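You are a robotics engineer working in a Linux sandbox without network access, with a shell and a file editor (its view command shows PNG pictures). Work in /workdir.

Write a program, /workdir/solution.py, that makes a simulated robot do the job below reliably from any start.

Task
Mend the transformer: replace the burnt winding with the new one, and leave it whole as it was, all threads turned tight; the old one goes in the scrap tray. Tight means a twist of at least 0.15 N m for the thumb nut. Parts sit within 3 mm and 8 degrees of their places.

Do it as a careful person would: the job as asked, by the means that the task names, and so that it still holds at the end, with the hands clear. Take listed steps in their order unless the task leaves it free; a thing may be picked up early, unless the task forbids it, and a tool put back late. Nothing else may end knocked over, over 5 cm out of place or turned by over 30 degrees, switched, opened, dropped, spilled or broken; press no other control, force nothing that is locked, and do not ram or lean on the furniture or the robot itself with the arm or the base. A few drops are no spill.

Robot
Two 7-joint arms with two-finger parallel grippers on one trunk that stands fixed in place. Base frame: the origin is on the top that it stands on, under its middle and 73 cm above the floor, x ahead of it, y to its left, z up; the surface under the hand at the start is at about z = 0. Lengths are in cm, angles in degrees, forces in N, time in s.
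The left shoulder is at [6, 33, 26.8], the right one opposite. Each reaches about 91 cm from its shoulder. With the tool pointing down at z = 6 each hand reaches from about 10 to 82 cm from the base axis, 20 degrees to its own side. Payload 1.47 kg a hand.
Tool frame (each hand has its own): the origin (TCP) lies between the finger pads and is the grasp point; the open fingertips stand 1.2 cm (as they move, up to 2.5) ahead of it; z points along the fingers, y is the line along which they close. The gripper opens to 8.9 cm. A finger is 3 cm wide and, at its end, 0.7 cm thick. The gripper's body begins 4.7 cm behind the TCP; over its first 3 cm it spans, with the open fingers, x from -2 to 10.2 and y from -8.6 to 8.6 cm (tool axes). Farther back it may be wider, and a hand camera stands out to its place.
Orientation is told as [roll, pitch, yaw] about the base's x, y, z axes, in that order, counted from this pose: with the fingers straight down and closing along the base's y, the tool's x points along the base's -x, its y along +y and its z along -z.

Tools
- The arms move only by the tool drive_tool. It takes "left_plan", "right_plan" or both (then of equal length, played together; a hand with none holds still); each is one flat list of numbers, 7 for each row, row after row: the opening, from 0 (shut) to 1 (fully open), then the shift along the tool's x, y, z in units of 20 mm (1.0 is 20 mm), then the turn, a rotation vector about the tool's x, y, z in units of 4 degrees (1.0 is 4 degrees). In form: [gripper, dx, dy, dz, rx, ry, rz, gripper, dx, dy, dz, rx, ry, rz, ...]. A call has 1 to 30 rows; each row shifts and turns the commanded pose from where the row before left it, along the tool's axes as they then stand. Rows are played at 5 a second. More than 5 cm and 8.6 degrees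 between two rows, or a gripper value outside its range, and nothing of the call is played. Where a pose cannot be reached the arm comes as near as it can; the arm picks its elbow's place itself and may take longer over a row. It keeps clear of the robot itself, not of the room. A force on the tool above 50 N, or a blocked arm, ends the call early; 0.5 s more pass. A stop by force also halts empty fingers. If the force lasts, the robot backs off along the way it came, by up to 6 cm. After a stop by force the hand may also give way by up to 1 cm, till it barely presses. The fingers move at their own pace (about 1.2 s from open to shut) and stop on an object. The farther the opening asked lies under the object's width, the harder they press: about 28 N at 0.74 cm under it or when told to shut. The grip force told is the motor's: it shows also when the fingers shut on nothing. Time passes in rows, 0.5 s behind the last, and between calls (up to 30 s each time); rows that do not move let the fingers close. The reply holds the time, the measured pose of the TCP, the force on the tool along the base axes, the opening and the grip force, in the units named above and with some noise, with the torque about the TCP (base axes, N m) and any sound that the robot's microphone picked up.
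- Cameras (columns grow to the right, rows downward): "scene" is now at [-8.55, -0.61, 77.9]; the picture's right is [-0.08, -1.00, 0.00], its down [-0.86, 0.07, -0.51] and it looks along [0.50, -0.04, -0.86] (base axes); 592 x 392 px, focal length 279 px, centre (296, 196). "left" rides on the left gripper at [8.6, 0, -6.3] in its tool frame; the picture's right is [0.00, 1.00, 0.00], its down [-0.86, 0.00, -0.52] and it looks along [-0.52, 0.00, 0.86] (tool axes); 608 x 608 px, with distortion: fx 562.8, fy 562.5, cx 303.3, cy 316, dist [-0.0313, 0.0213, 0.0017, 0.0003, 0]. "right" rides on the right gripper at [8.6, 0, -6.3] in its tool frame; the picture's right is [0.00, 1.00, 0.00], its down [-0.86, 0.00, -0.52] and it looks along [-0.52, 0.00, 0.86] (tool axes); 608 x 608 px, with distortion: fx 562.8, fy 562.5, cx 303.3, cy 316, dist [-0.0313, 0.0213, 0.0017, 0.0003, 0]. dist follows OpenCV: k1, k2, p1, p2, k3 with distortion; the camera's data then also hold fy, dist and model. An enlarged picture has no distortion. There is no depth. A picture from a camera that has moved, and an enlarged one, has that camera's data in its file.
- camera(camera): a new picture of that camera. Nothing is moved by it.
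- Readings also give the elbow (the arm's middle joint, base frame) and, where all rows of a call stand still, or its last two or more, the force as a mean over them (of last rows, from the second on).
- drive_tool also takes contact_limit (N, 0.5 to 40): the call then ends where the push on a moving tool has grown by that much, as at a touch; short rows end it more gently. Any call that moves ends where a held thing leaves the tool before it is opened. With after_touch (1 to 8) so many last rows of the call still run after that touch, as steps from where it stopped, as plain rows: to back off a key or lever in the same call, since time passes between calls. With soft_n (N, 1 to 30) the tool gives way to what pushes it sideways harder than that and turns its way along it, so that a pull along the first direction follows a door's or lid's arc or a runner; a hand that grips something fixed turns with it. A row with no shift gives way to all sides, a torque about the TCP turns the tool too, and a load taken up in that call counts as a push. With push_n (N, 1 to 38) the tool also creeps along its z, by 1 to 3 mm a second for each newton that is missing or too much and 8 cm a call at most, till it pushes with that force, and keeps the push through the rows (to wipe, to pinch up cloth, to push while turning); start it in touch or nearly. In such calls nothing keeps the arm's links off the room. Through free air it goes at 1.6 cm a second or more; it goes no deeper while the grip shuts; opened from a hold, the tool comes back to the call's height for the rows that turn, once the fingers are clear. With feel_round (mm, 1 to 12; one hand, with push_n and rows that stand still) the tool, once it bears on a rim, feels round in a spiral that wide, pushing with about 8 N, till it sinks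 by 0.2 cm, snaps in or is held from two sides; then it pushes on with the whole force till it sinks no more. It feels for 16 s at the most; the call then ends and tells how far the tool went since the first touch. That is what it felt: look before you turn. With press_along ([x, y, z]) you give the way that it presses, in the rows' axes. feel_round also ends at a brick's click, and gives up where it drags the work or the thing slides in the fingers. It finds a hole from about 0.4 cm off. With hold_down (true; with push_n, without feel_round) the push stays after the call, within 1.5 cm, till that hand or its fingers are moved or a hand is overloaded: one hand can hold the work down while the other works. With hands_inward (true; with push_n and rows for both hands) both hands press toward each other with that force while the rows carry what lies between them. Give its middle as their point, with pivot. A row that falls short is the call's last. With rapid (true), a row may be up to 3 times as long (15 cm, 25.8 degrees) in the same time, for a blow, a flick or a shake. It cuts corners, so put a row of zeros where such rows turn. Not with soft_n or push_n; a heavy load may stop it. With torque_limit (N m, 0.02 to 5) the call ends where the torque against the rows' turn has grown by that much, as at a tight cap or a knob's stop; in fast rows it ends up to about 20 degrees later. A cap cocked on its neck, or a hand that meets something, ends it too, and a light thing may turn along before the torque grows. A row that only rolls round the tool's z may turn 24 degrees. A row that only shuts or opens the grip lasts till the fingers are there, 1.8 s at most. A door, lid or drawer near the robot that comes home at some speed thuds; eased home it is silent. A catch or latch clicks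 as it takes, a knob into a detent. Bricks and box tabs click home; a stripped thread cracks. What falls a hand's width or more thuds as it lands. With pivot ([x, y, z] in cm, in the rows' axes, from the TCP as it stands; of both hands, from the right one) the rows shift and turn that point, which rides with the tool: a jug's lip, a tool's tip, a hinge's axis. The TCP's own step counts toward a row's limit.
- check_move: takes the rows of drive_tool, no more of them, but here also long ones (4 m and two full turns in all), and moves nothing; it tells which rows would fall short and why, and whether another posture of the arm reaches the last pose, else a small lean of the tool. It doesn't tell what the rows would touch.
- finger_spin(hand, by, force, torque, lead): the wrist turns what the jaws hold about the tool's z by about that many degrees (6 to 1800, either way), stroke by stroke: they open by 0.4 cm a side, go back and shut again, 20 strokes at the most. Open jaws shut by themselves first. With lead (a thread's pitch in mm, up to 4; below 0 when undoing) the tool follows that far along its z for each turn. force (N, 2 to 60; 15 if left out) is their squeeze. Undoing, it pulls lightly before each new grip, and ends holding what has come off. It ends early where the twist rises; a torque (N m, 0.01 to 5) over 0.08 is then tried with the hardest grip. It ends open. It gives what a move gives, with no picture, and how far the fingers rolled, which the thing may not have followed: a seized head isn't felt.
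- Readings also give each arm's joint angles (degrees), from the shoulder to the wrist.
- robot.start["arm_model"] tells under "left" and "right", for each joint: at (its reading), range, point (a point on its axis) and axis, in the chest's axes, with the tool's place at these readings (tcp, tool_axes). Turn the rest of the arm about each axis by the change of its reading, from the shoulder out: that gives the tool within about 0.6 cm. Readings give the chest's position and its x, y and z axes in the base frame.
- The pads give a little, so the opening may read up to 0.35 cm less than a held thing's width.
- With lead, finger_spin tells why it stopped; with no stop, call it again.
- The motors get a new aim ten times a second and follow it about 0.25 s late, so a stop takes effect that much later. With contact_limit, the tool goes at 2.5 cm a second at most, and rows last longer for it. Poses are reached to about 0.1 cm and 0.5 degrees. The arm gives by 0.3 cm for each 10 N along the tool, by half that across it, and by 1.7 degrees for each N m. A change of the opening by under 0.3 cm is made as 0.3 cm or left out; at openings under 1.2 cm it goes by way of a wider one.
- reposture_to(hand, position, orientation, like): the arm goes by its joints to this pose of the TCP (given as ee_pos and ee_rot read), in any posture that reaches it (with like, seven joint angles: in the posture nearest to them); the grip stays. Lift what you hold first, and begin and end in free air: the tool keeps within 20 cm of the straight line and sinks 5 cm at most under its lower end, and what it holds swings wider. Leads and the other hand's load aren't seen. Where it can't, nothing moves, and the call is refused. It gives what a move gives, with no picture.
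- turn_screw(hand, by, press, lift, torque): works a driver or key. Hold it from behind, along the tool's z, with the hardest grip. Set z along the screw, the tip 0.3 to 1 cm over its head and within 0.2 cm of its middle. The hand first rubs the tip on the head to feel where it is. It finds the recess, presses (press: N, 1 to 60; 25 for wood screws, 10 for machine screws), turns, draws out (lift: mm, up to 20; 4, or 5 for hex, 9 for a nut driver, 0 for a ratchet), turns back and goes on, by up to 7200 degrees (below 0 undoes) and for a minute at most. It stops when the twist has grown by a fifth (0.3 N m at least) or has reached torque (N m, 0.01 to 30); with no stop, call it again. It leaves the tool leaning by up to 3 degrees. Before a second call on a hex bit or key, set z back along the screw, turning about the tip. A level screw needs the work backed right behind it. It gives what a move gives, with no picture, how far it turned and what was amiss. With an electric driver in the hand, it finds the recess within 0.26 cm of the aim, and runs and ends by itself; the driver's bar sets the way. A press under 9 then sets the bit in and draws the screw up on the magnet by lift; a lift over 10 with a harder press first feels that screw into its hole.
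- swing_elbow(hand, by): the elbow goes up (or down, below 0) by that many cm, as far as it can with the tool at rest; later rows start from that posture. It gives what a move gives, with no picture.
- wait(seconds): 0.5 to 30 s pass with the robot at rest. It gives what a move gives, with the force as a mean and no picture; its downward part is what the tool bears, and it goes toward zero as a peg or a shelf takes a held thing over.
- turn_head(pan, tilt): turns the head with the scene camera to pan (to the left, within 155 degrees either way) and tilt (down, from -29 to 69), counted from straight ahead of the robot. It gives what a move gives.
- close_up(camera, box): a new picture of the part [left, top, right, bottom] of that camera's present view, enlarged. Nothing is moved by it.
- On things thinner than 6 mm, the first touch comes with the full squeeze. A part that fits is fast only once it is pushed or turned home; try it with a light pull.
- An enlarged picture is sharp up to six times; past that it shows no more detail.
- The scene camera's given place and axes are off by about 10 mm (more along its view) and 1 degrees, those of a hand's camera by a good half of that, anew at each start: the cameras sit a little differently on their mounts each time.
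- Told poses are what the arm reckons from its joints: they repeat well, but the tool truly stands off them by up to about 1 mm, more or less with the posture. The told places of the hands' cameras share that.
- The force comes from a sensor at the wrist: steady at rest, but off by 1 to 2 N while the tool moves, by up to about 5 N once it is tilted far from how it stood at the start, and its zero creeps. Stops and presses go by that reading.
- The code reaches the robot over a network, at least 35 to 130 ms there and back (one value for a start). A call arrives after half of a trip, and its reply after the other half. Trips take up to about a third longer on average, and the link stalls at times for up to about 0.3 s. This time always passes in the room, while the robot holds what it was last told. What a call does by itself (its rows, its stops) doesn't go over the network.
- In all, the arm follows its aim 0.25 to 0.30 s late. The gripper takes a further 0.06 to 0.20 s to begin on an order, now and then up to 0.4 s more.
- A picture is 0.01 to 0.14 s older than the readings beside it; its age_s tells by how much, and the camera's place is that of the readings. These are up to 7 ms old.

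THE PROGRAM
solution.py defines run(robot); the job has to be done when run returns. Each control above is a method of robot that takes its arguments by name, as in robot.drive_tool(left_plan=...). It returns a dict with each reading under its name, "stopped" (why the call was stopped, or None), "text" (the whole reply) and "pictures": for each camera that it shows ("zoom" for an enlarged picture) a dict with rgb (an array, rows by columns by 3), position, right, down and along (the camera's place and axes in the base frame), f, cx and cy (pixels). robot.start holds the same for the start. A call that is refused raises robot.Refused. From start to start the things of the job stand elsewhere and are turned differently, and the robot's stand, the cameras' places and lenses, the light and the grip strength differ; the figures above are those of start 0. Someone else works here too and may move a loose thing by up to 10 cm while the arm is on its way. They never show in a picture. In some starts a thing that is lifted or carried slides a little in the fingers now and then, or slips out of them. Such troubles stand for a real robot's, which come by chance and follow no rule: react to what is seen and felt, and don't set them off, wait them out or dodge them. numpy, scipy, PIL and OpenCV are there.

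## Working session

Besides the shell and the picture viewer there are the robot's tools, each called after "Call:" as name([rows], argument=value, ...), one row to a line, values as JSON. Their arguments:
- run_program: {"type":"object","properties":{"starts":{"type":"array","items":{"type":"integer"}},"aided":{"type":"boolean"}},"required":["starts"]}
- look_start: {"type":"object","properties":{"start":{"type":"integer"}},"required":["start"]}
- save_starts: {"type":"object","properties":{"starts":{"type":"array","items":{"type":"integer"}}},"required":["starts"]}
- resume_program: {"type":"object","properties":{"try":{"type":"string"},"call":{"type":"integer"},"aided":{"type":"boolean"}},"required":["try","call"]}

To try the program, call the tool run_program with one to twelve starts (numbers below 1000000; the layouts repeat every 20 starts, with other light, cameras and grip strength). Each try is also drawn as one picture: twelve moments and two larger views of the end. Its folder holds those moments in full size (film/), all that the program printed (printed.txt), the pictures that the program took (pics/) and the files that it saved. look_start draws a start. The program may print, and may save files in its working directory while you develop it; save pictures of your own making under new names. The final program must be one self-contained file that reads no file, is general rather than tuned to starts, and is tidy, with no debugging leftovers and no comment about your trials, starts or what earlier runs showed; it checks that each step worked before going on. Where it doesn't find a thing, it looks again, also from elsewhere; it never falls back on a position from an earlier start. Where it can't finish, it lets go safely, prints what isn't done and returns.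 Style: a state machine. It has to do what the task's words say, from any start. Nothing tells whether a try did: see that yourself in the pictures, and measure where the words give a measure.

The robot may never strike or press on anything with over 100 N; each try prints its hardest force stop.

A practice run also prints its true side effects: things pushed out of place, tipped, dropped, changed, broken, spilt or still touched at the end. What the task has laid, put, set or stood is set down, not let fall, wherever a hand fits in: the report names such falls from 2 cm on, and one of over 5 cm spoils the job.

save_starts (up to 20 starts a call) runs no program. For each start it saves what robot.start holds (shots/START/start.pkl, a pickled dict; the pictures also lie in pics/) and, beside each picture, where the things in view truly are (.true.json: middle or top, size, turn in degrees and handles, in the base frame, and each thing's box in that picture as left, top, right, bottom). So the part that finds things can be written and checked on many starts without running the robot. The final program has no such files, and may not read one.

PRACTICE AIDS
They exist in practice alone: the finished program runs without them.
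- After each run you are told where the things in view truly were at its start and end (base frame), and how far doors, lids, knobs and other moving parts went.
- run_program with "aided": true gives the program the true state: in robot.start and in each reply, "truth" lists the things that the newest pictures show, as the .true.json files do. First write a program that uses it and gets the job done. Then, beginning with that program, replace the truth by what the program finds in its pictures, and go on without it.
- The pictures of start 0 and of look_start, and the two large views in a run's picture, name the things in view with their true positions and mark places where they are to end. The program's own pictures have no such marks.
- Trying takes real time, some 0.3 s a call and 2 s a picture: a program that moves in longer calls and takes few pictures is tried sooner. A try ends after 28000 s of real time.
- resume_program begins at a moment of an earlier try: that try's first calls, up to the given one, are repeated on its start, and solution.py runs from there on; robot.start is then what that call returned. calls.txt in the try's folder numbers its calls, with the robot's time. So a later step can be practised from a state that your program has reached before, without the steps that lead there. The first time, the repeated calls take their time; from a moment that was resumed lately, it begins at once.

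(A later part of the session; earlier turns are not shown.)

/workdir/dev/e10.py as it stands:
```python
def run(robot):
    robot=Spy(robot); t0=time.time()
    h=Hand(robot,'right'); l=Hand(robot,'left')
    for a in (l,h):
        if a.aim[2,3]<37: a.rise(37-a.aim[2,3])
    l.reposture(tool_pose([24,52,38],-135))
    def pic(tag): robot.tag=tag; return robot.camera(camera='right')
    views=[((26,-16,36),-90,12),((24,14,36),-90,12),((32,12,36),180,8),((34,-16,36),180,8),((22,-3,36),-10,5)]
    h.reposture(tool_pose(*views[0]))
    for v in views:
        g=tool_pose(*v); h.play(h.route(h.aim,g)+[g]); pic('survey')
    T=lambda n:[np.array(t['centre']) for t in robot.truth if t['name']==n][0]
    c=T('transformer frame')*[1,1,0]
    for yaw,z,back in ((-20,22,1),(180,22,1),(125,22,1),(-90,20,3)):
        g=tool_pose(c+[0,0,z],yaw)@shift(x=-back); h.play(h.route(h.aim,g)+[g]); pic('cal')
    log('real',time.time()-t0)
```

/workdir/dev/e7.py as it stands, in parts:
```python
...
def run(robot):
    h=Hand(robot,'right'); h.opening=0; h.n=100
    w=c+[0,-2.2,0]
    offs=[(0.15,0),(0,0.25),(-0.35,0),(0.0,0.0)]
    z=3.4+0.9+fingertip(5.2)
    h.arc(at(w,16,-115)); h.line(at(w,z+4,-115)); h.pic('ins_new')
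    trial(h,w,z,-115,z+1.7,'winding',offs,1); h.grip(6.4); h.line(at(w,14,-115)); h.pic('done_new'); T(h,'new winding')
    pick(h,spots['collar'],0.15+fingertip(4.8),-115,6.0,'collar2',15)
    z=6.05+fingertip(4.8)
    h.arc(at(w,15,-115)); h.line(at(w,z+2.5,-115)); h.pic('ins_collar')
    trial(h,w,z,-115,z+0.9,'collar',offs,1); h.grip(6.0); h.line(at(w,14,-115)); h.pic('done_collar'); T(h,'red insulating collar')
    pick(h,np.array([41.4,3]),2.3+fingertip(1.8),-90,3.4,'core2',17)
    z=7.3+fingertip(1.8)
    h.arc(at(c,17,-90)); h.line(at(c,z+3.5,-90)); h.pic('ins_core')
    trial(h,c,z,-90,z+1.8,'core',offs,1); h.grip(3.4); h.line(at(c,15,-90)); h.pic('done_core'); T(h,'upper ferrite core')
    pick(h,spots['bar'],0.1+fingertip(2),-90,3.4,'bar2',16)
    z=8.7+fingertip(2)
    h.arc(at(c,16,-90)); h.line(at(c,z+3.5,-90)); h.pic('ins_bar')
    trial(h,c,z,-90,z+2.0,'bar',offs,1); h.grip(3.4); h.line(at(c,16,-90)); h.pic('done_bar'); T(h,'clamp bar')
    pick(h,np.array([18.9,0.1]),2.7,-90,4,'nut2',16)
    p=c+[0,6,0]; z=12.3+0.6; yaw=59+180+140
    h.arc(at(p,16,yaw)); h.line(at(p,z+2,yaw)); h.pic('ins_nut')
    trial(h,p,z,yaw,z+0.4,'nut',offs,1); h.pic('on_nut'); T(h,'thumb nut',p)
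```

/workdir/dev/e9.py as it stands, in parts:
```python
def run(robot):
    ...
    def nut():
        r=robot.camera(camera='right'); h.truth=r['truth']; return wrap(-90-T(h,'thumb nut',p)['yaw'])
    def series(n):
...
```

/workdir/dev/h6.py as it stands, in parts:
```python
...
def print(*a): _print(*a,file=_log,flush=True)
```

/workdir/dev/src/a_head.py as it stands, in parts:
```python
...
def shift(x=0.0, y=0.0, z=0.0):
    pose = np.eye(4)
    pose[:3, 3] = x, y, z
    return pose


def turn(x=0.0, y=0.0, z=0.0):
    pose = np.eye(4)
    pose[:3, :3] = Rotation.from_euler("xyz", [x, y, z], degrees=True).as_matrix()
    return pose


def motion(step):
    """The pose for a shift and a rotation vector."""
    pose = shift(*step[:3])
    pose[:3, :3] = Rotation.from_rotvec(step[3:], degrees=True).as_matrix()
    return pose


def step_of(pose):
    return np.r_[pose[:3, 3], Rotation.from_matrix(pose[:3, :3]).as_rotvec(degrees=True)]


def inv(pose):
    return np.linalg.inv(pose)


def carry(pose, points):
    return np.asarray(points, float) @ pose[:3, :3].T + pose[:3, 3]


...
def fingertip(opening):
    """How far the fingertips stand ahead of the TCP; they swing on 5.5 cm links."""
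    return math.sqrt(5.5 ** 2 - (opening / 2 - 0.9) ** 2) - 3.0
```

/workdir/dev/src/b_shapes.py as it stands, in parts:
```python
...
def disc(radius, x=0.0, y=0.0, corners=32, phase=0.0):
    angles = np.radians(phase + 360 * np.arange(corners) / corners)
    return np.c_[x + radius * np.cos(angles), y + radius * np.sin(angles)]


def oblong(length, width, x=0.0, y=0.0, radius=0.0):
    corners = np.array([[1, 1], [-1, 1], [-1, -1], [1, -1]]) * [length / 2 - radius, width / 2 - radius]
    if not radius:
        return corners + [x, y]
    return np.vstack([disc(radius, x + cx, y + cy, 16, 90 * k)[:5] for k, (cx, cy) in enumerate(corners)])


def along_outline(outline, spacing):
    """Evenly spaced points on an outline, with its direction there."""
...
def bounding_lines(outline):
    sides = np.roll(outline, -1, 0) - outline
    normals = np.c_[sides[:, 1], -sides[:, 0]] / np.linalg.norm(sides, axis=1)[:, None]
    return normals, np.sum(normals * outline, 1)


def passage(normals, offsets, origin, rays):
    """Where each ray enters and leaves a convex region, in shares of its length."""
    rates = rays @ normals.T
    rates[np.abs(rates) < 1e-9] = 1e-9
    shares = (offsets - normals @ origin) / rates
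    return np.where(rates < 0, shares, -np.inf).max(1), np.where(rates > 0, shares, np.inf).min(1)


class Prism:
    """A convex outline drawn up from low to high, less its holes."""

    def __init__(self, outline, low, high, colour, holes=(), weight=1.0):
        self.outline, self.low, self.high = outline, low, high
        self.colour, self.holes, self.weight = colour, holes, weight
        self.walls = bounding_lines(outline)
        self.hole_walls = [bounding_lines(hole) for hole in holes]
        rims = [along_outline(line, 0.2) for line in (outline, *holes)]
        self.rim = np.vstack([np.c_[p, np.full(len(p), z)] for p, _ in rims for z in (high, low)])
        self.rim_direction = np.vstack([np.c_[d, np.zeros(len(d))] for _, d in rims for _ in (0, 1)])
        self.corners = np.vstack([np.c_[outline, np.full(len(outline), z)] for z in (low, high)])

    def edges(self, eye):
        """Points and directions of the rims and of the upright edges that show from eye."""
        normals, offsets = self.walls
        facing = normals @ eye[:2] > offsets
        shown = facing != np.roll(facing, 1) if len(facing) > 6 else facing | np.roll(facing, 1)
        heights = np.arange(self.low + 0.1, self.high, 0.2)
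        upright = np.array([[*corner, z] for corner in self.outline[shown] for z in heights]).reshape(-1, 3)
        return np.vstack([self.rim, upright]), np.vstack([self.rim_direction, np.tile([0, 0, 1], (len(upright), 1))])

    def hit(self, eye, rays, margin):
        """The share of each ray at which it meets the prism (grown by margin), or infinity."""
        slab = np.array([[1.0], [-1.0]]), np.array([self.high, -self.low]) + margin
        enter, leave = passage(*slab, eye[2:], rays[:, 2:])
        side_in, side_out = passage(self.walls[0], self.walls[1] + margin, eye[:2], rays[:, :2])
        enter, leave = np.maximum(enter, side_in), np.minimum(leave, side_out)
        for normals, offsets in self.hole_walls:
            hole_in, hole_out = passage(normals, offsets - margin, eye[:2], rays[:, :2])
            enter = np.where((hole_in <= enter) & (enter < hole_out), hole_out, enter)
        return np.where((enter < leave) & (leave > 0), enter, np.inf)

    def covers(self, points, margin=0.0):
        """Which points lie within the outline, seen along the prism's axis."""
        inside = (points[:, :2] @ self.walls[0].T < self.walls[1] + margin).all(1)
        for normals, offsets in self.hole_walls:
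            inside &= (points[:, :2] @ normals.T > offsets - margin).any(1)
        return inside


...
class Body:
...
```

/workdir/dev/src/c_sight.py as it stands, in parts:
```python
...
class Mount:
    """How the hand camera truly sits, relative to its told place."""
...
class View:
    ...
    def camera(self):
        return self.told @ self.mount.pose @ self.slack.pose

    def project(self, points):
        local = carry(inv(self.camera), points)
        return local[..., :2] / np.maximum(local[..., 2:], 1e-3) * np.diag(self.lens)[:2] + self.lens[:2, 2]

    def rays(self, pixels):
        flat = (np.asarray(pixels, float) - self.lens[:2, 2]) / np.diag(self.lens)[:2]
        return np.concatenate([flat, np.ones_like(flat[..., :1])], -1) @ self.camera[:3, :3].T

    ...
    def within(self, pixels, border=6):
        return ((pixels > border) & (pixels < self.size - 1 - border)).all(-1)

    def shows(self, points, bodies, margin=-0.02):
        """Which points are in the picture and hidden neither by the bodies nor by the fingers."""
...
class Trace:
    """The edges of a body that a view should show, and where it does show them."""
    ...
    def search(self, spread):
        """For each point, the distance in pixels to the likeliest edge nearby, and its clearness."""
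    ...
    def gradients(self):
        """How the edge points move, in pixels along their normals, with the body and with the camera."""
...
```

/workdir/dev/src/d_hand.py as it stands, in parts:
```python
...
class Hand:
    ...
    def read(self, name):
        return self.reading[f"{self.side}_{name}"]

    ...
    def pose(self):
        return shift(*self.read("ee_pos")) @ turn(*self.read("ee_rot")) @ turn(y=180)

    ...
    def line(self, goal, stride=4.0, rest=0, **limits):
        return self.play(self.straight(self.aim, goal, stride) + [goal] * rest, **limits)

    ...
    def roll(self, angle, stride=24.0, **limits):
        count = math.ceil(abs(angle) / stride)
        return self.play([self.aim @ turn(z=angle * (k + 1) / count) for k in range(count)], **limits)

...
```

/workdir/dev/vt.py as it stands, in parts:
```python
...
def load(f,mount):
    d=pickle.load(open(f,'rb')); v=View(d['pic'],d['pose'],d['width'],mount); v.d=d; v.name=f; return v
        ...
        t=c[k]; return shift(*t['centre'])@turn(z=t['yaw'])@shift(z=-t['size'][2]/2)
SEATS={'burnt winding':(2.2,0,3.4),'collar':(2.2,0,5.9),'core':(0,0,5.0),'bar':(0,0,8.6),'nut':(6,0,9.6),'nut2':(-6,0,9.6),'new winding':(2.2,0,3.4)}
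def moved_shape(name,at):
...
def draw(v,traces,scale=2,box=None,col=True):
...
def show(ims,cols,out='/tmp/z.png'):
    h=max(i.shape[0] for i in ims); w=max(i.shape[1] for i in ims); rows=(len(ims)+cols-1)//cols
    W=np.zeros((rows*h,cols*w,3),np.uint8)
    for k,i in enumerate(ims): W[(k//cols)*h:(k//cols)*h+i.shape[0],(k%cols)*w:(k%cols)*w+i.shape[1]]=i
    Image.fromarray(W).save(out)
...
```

View /tmp/z.png

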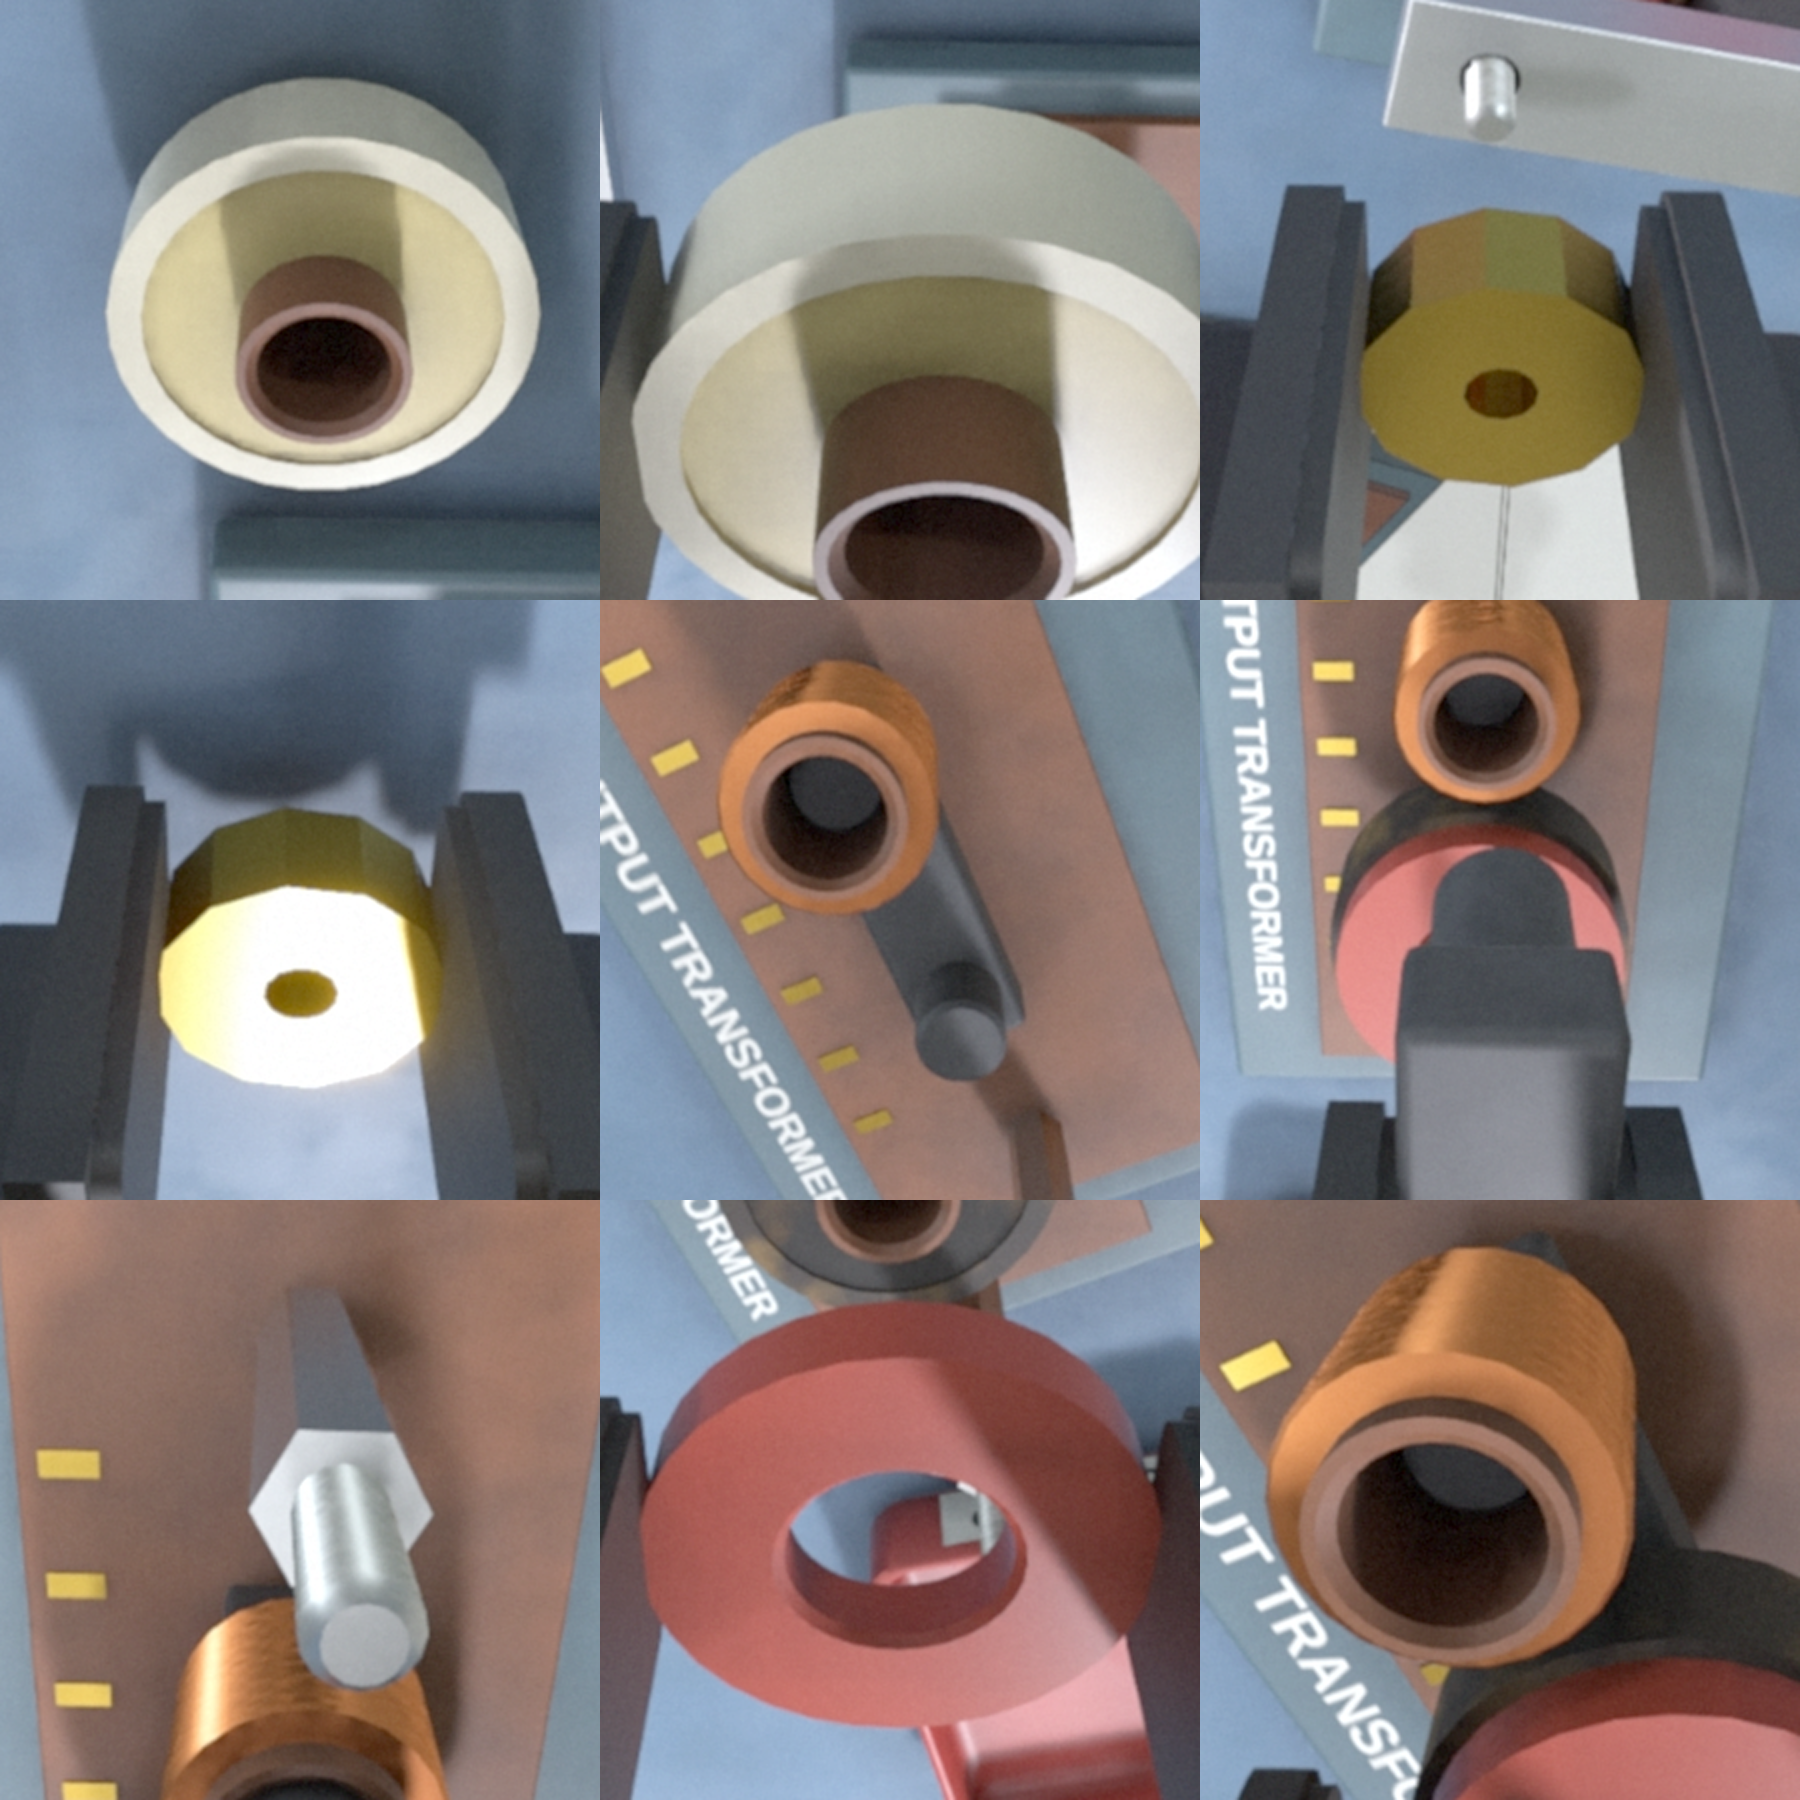

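```bash
cd /workdir; cat > dev/shapefit.py <<'E'
exec(open('/workdir/dev/vt.py').read())
import json
p=dict(bl=17,bw=11,bh=1.2,pl=15,pw=7,py=0,ph=1.5,yz=3.4,yz0=1.8,lr=0.7,lz=5.0,cr=1.4,c0=3.7,c1=6.5,tr=1.0,ti=0.9,tb=0.76,hr=0.58,hz=8.5,sr=0.3,sz=10.5,tip=0.2,
  nr=1.28,n0=0.3,nh=0.32,bh2=0.38,cz=2.0,cl=0.7,kl=6.2,kw=1.8,kh=3.6,colr=2.4,colh=1.12,wr=2.6,w0=0.7,w1=2.5,wi=2.2,trl=13,trw=10,trr=1.0,trt=0.3,trh=2.5)
if os.path.exists('/tmp/p.json'): p.update(json.load(open('/tmp/p.json')))
def shapes(p):
    globals().update({'_'+k:v for k,v in p.items()})
    def wind(c): return [Prism(disc(_wr),_w0,_w1,c,[disc(_wi)]),Prism(disc(_wi),_w0,_w1-0.01,c,[disc(_tr)],weight=0),Prism(disc(_tr),_w1,3.4,'brown',[disc(_tb)])]
    return {'frame':[Prism(oblong(_bl,_bw),0,_bh,'teal'),Prism(oblong(_pl,_pw,0,_py),_bh,_ph,'brown'),Prism(oblong(_kl,_kw),_yz0,_yz,'dark'),Prism(disc(_lr,LEG),_yz,_lz,'dark'),
      Prism(disc(_cr,-LEG),_c0,_c1,'brown',[disc(_tr,-LEG)]),Prism(disc(_tr,-LEG),_c1,6.8,'brown',[disc(_tb,-LEG)]),
      *[Prism(disc(_hr,x,corners=6,phase=30),_ph,_hz,'silver') for x in(6,-6)],*[Prism(disc(_sr,x),_hz,_sz,'silver') for x in(6,-6)],*[Prism(disc(_tip,x),_sz,10.6,'silver') for x in(6,-6)]],
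     'nut':[Prism(disc(_nr),_n0,1.4,'brass',[disc(_nh)])],'bar':[Prism(oblong(14.4,2.0),0,1,'silver',[disc(_bh2,6),disc(_bh2,-6)])],
     'core':[Prism(oblong(_kl,_kw),_cz,_kh,'dark'),*[Prism(disc(_cl,x),0,_cz,'dark') for x in(LEG,-LEG)]],
     'collar':[Prism(disc(_colr),0,0.8,'red',[disc(_colh)])],'burnt winding':wind('dark'),'new winding':wind('cream'),
     'tray':[Prism(oblong(_trw,_trl,radius=_trr),0,_trh,'red',[oblong(_trw-2*_trt,_trl-2*_trt,radius=_trr-_trt)])]}
NAMES={'transformer frame':'frame','thumb nut':'nut','clamp bar':'bar','upper ferrite core':'core','red insulating collar':'collar','burnt winding':'burnt winding','new winding':'new winding','scrap tray':'tray'}
m=Mount(motion(np.array([-0.499,0.211,0.915,0.414,0.738,-1.01])))
fs=sorted(glob.glob('/workdir/runs/008_start1/v*'))+sorted(glob.glob('/workdir/runs/009_start1/v*'))[:7]
V=[load(f,m) for f in fs]
S=shapes(p)
for v in V:
    v.bodies=[]
    for t in v.d['truth']:
        if t['name'] in NAMES and t.get('tilt',0)<3:
            b=Body(S[NAMES[t['name']]],shift(*t['centre'])@turn(z=t['yaw'])@shift(z=-t['size'][2]/2)); b.name=NAMES[t['name']]; b.pose0=b.pose.copy(); v.bodies.append(b)
keys=list(p)
def allpts(shape,eye): return np.vstack([q.edges(eye)[0] for q in shape if q.weight])
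for it,sp in enumerate([6,5,4,3,2.5,2,1.5,1.5,1.2,1.2] if len(sys.argv)<2 else [2,1.5,1.2,1.2]):
    S=shapes(p); Sd=[shapes({**p,k:p[k]+1e-4}) for k in keys]; Se=[shapes({**p,k:p[k]-1e-4}) for k in keys]
    A=np.eye(len(keys)+6)*np.r_[[1/0.2**2]*len(keys),[1/.1**2]*6]; g=np.zeros(len(keys)+6)
    for v in V:
        nb=len(v.bodies); N=len(keys)+6; n=N+6+6*nb
        H=np.zeros((n,n)); gg=np.zeros(n)
        st=1/np.array([.04,.04,.04,.04,.04,.04])**2; H[N:N+6,N:N+6]+=np.diag(st); gg[N:N+6]-=st*step_of(v.slack.pose)
        for b in v.bodies: b.shape=S[b.name]
        for j,b in enumerate(v.bodies):
            st=1/np.array([.05,.05,.03 if b.pose0[2,3]>9.7 or 'held' in v.name or 'put' in v.name else .003,.2,.2,.4] if b.name!='frame' else [.003]*6)**2; sl=slice(N+6+6*j,N+12+6*j)
            H[sl,sl]+=np.diag(st); gg[sl]-=st*step_of(inv(b.pose0)@b.pose)
            t=Trace(b,v,[o for o in v.bodies if o is not b])
            if len(t)<5: continue
            eye=carry(inv(b.pose),v.camera[:3,3]); base=allpts(b.shape,eye)
            shown=v.shows(carry(b.pose,base),v.bodies)
            off,w=t.search(sp); Jb,Jc=t.gradients(); J=np.zeros((len(t),n))
            for k in range(len(keys)):
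                q=allpts(Sd[k][b.name],eye); e=1e-4
                if q.shape!=base.shape: q=allpts(Se[k][b.name],eye); e=-1e-4
                if q.shape==base.shape: J[:,k]=np.sum(Jb[:,:3]*np.clip((q-base)[shown]/e,-3,3),1)
            J[:,N-6:N]=Jc; J[:,N:N+6]=Jc; J[:,sl]=Jb
            H+=J.T*w*0.15@J; gg+=J.T*w*0.15@off
        Hi=np.linalg.inv(H[N:,N:]); A+=H[:N,:N]-H[:N,N:]@Hi@H[N:,:N]; g+=gg[:N]-H[:N,N:]@Hi@gg[N:]; v.sys=(Hi,H[N:,:N],gg[N:])
    d=np.linalg.solve(A,g)
    for k,x in zip(keys,d): p[k]+=x
    m.pose=m.pose@motion(d[-6:])
    for v in V:
        e=v.sys[0]@(v.sys[2]-v.sys[1]@d); v.slack.pose=v.slack.pose@motion(e[:6])
        for j,b in enumerate(v.bodies): b.pose=b.pose@motion(e[6+6*j:12+6*j])
print(step_of(m.pose)); print({k:round(float(x),3) for k,x in p.items()})
print('slack rms',np.sqrt(np.mean([step_of(v.slack.pose)**2 for v in V],0)))
json.dump(p,open('/tmp/p.json','w'))
sel=[v for v in V if os.path.basename(v.name)[:4] in('v004','v008','v021','v022','v026','v034','v035','v036','v038')]
show([draw(v,[Trace(b,v,[o for o in v.bodies if o is not b]) for b in v.bodies],1.1) for v in sel],3)
E
time python3 dev/shapefit.py
```

```text
[-0.426  0.108  0.897  0.179  0.651 -1.13 ]
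{'bl': 16.949, 'bw': 10.797, 'bh': 1.505, 'pl': 15.012, 'pw': 6.811, 'py': 0.003, 'ph': 1.974, 'yz': 3.374, 'yz0': 2.018, 'lr': 0.709, 'lz': 4.926, 'cr': 1.385, 'c0': 3.775, 'c1': 6.457, 'tr': 1.028, 'ti': 0.9, 'tb': 0.772, 'hr': 0.554, 'hz': 8.658, 'sr': 0.295, 'sz': 10.601, 'tip': 0.206, 'nr': 1.273, 'n0': 0.423, 'nh': 0.304, 'bh2': 0.387, 'cz': 2.24, 'cl': 0.681, 'kl': 6.135, 'kw': 1.728, 'kh': 3.434, 'colr': 2.419, 'colh': 1.17, 'wr': 2.61, 'w0': 0.921, 'w1': 2.526, 'wi': 2.197, 'trl': 13.076, 'trw': 9.918, 'trr': 1.014, 'trt': 0.241, 'trh': 2.53}
slack rms [0.058 0.036 0.038 0.022 0.026 0.014]
real	0m43.430s
user	1m20.504s
sys	0m0.683s
```

View /tmp/z.png

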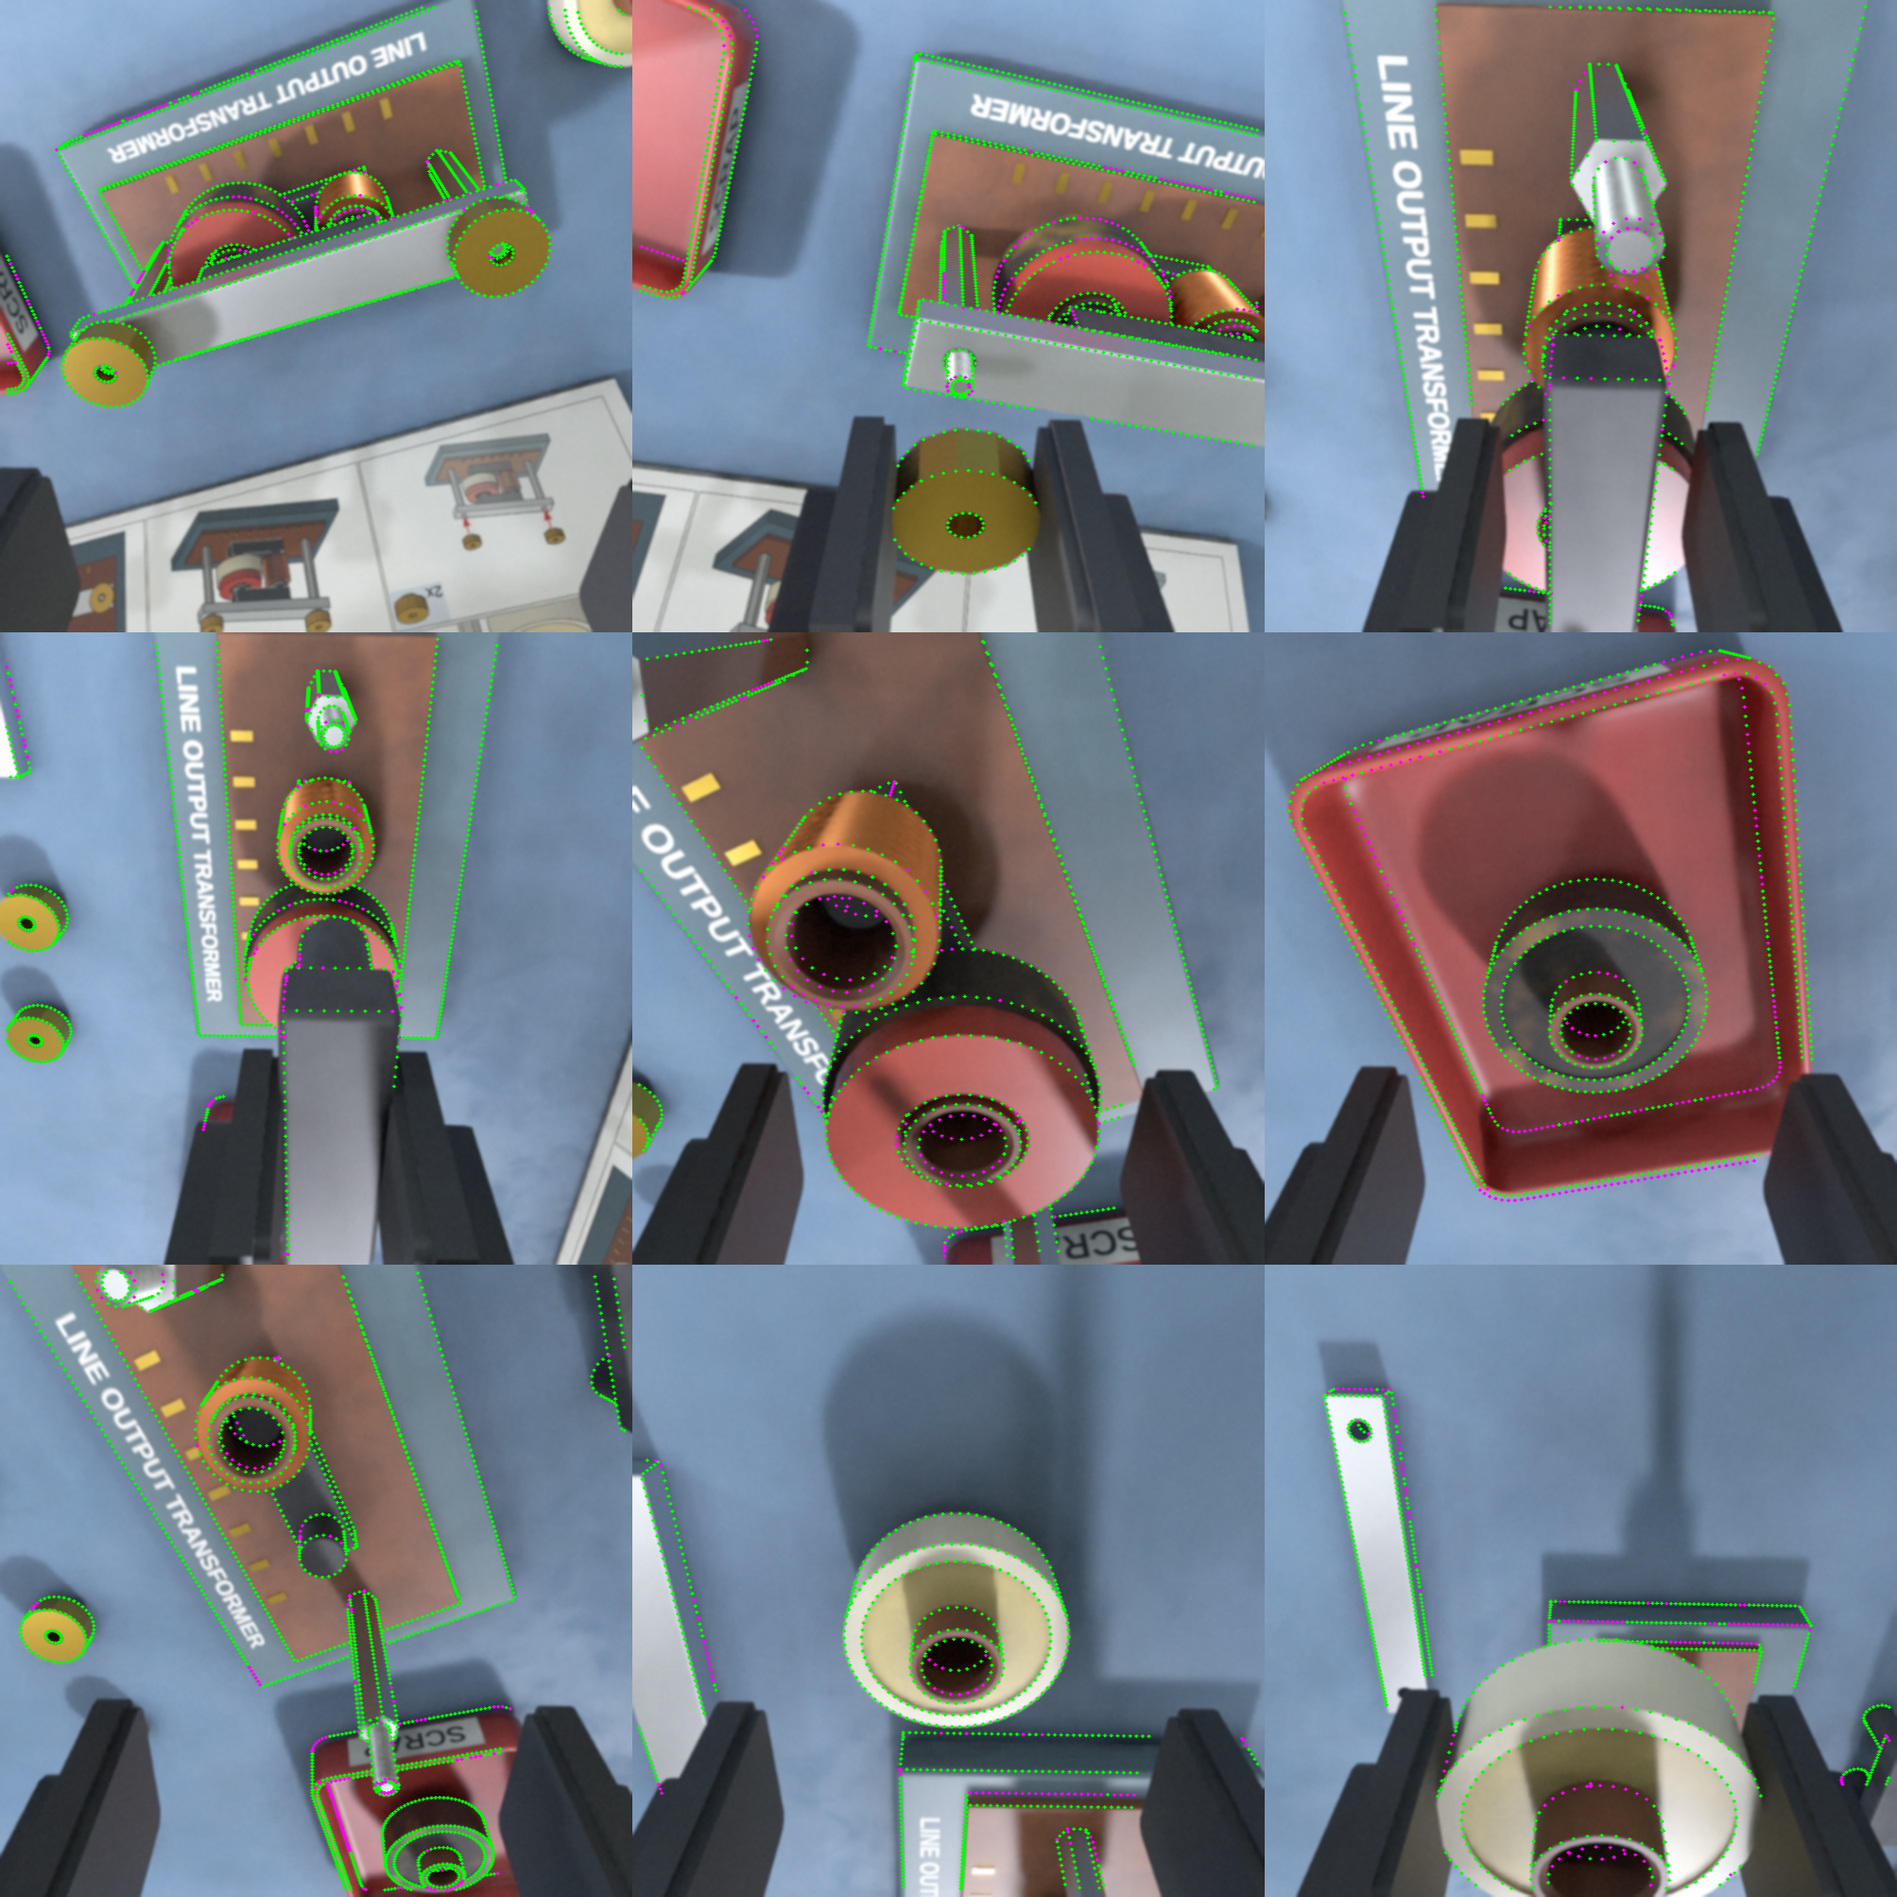

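```bash
cd /workdir
python3 - <<'E'
s=open('/workdir/dev/src/b_shapes.py').read()
a=s.index('class Prism:'); 
s=s[:a]+'''class Prism:
    """A convex outline drawn up from low to high, less its holes; marks are lines on its ends."""

    def __init__(self, outline, low, high, colour=None, holes=(), marks=(), weight=1.0):
        self.outline, self.low, self.high = outline, low, high
        self.colour, self.holes, self.weight = colour, holes, weight
        self.walls = bounding_lines(outline)
        self.hole_walls = [bounding_lines(hole) for hole in holes]
        rims = [along_outline(line, 0.2) for line in (outline, *holes, *marks)]
        self.rim = np.vstack([np.c_[p, np.full(len(p), z)] for p, _ in rims for z in (high, low)])
        self.rim_direction = np.vstack([np.c_[d, np.zeros(len(d))] for _, d in rims for _ in (0, 1)])
        self.corners = np.vstack([np.c_[outline, np.full(len(outline), z)] for z in (low, high)])

    def edges(self, eye):
        """Points and directions of the rims and of the upright edges that show from eye."""
        normals, offsets = self.walls
        facing = normals @ eye[:2] > offsets
        shown = facing != np.roll(facing, 1) if len(facing) > 6 else facing | np.roll(facing, 1)
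        heights = np.arange(self.low + 0.1, self.high, 0.2)
        upright = np.array([[*corner, z] for corner in self.outline[shown] for z in heights]).reshape(-1, 3)
        return (np.vstack([self.rim, upright]),
                np.vstack([self.rim_direction, np.tile([0, 0, 1], (len(upright), 1))]))

    def skin(self, spacing):
        """Points spread over the outside."""
        ring, _ = along_outline(self.outline, spacing)
        ring = np.vstack([ring, self.outline]) if len(self.outline) <= 6 else ring
        heights = np.linspace(self.low, self.high, 2 + int((self.high - self.low) / spacing))
        low, high = self.outline.min(0), self.outline.max(0)
        grid = np.mgrid[low[0] + spacing / 2:high[0]:spacing, low[1] + spacing / 2:high[1]:spacing]
        ends = np.c_[grid.reshape(2, -1).T, np.full(grid[0].size, (self.low + self.high) / 2)]
        ends = ends[self.distance(ends) < 0, :2]
        return np.vstack([np.c_[ring, np.full(len(ring), z)] for z in heights]
                         + [np.c_[ends, np.full(len(ends), z)] for z in (self.low, self.high)])

    def hit(self, eye, rays, margin):
        """The share of each ray at which it meets the prism (grown by margin), or infinity."""
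        slab = np.array([[1.0], [-1.0]]), np.array([self.high, -self.low]) + margin
        enter, leave = passage(*slab, eye[2:], rays[:, 2:])
        side_in, side_out = passage(self.walls[0], self.walls[1] + margin, eye[:2], rays[:, :2])
        enter, leave = np.maximum(enter, side_in), np.minimum(leave, side_out)
        for normals, offsets in self.hole_walls:
            hole_in, hole_out = passage(normals, offsets - margin, eye[:2], rays[:, :2])
            enter = np.where((hole_in <= enter) & (enter < hole_out), hole_out, enter)
        return np.where((enter < leave) & (leave > 0), enter, np.inf)

    def distance(self, points):
        """How far the points are outside; below zero within."""
        side = (points[:, :2] @ self.walls[0].T - self.walls[1]).max(1)
        for normals, offsets in self.hole_walls:
            side = np.maximum(side, (offsets - points[:, :2] @ normals.T).min(1))
        return np.maximum(side, np.maximum(points[:, 2] - self.high, self.low - points[:, 2]))


def winding_shape(colour):
    return [Prism(disc(2.6), 0.9, 2.5, colour, [disc(1.03)], [disc(2.2)]),
            Prism(disc(1.03), 0.0, 3.4, "brown", [disc(0.8)], weight=0.6)]


STUD, LEG = 6.0, 2.2
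SHAPES = {
    "frame": [Prism(oblong(16.95, 10.85), 0.0, 1.55, "teal", weight=0.3),
              Prism(oblong(15.0, 6.8), 1.55, 2.0, "brown"),
              Prism(oblong(6.15, 1.75), 2.0, 3.4, "dark", weight=0.3),
              Prism(disc(1.4, -LEG), 3.75, 6.45, "brown", [disc(1.03, -LEG)]),
              Prism(disc(1.03, -LEG), 3.4, 6.8, "brown", [disc(0.78, -LEG)]),
              *[Prism(disc(0.7, x), 3.4, 4.95, "dark", weight=0.5) for x in (LEG, -LEG)],
              *[Prism(disc(0.555, x, corners=6, phase=30), 2.0, 8.6, "silver") for x in (STUD, -STUD)],
              *[Prism(disc(0.3, x), 8.6, 10.55, "silver") for x in (STUD, -STUD)]],
    "nut": [Prism(disc(1.272), 0.4, 1.4, "brass", [disc(0.305)]),
            Prism(disc(0.6), 0.0, 0.4, "brass", [disc(0.305)], weight=0.5)],
    "bar": [Prism(oblong(14.4, 2.0), 0.0, 1.0, "silver", [disc(0.385, STUD), disc(0.385, -STUD)])],
    "core": [Prism(oblong(6.15, 1.76), 2.22, 3.55, "dark"),
             *[Prism(disc(0.69, x), 0.0, 2.22, "dark") for x in (LEG, -LEG)]],
    "collar": [Prism(disc(2.405), 0.0, 0.8, "red", [disc(1.16)])],
    "burnt winding": winding_shape("dark"),
    "new winding": winding_shape("cream"),
    "tray": [Prism(oblong(10.0, 13.0, radius=1.0), 0.0, 2.5, "red", [oblong(9.4, 12.4, radius=0.7)]),
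             Prism(oblong(9.6, 12.6, radius=0.8), 0.0, 0.4, "red", weight=0.0)],
}


def finger_shape(opening):
    """Both fingers with their links, in the tool's frame."""
    tip = fingertip(opening)
    return [Prism(oblong(3.0, thickness, 0, side * (opening + thickness) / 2), -5.0, tip - back)
            for side in (1, -1) for thickness, back in ((0.75, 0.0), (1.7, 2.2), (2.8, 4.2))]


@dataclass
class Body:
    shape: list
    pose: np.ndarray


'''
open('/workdir/dev/src/b_shapes.py','w').write(s)
E
cat > /tmp/t3.py <<'E'
exec(open('/workdir/dev/vt.py').read())
m=Mount(motion(np.array([-0.426,0.108,0.897,0.179,0.651,-1.13])))
F={os.path.basename(f)[:4]:f for f in glob.glob('/workdir/runs/00[89]_start1/v*')}
ims=[]
for k in ('v009','v010','v029','v002','v023','v037'):
    v=load(F[k],m); print(v.d['width'])
    im=cv2.resize((np.clip(v.rgb,0,1)**0.5*255).astype(np.uint8),None,fx=1.6,fy=1.6,interpolation=cv2.INTER_CUBIC)
    for p,c in zip(v.fingers.shape,[(255,0,0),(0,255,0),(255,255,0)]*2):
        q=np.round((v.project(carry(v.tool,p.corners))+.5)*1.6).astype(int)
        for a,b in ((4,5),(5,6),(6,7),(7,4),(0,4),(1,5),(2,6),(3,7)): cv2.line(im,tuple(q[a].tolist()),tuple(q[b].tolist()),c,1)
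    ims.append(im[560:])
show(ims,2)
E
python3 /tmp/t3.py
```

```text
2.56
3.96
5.96
8.88
1.8
6.72
```

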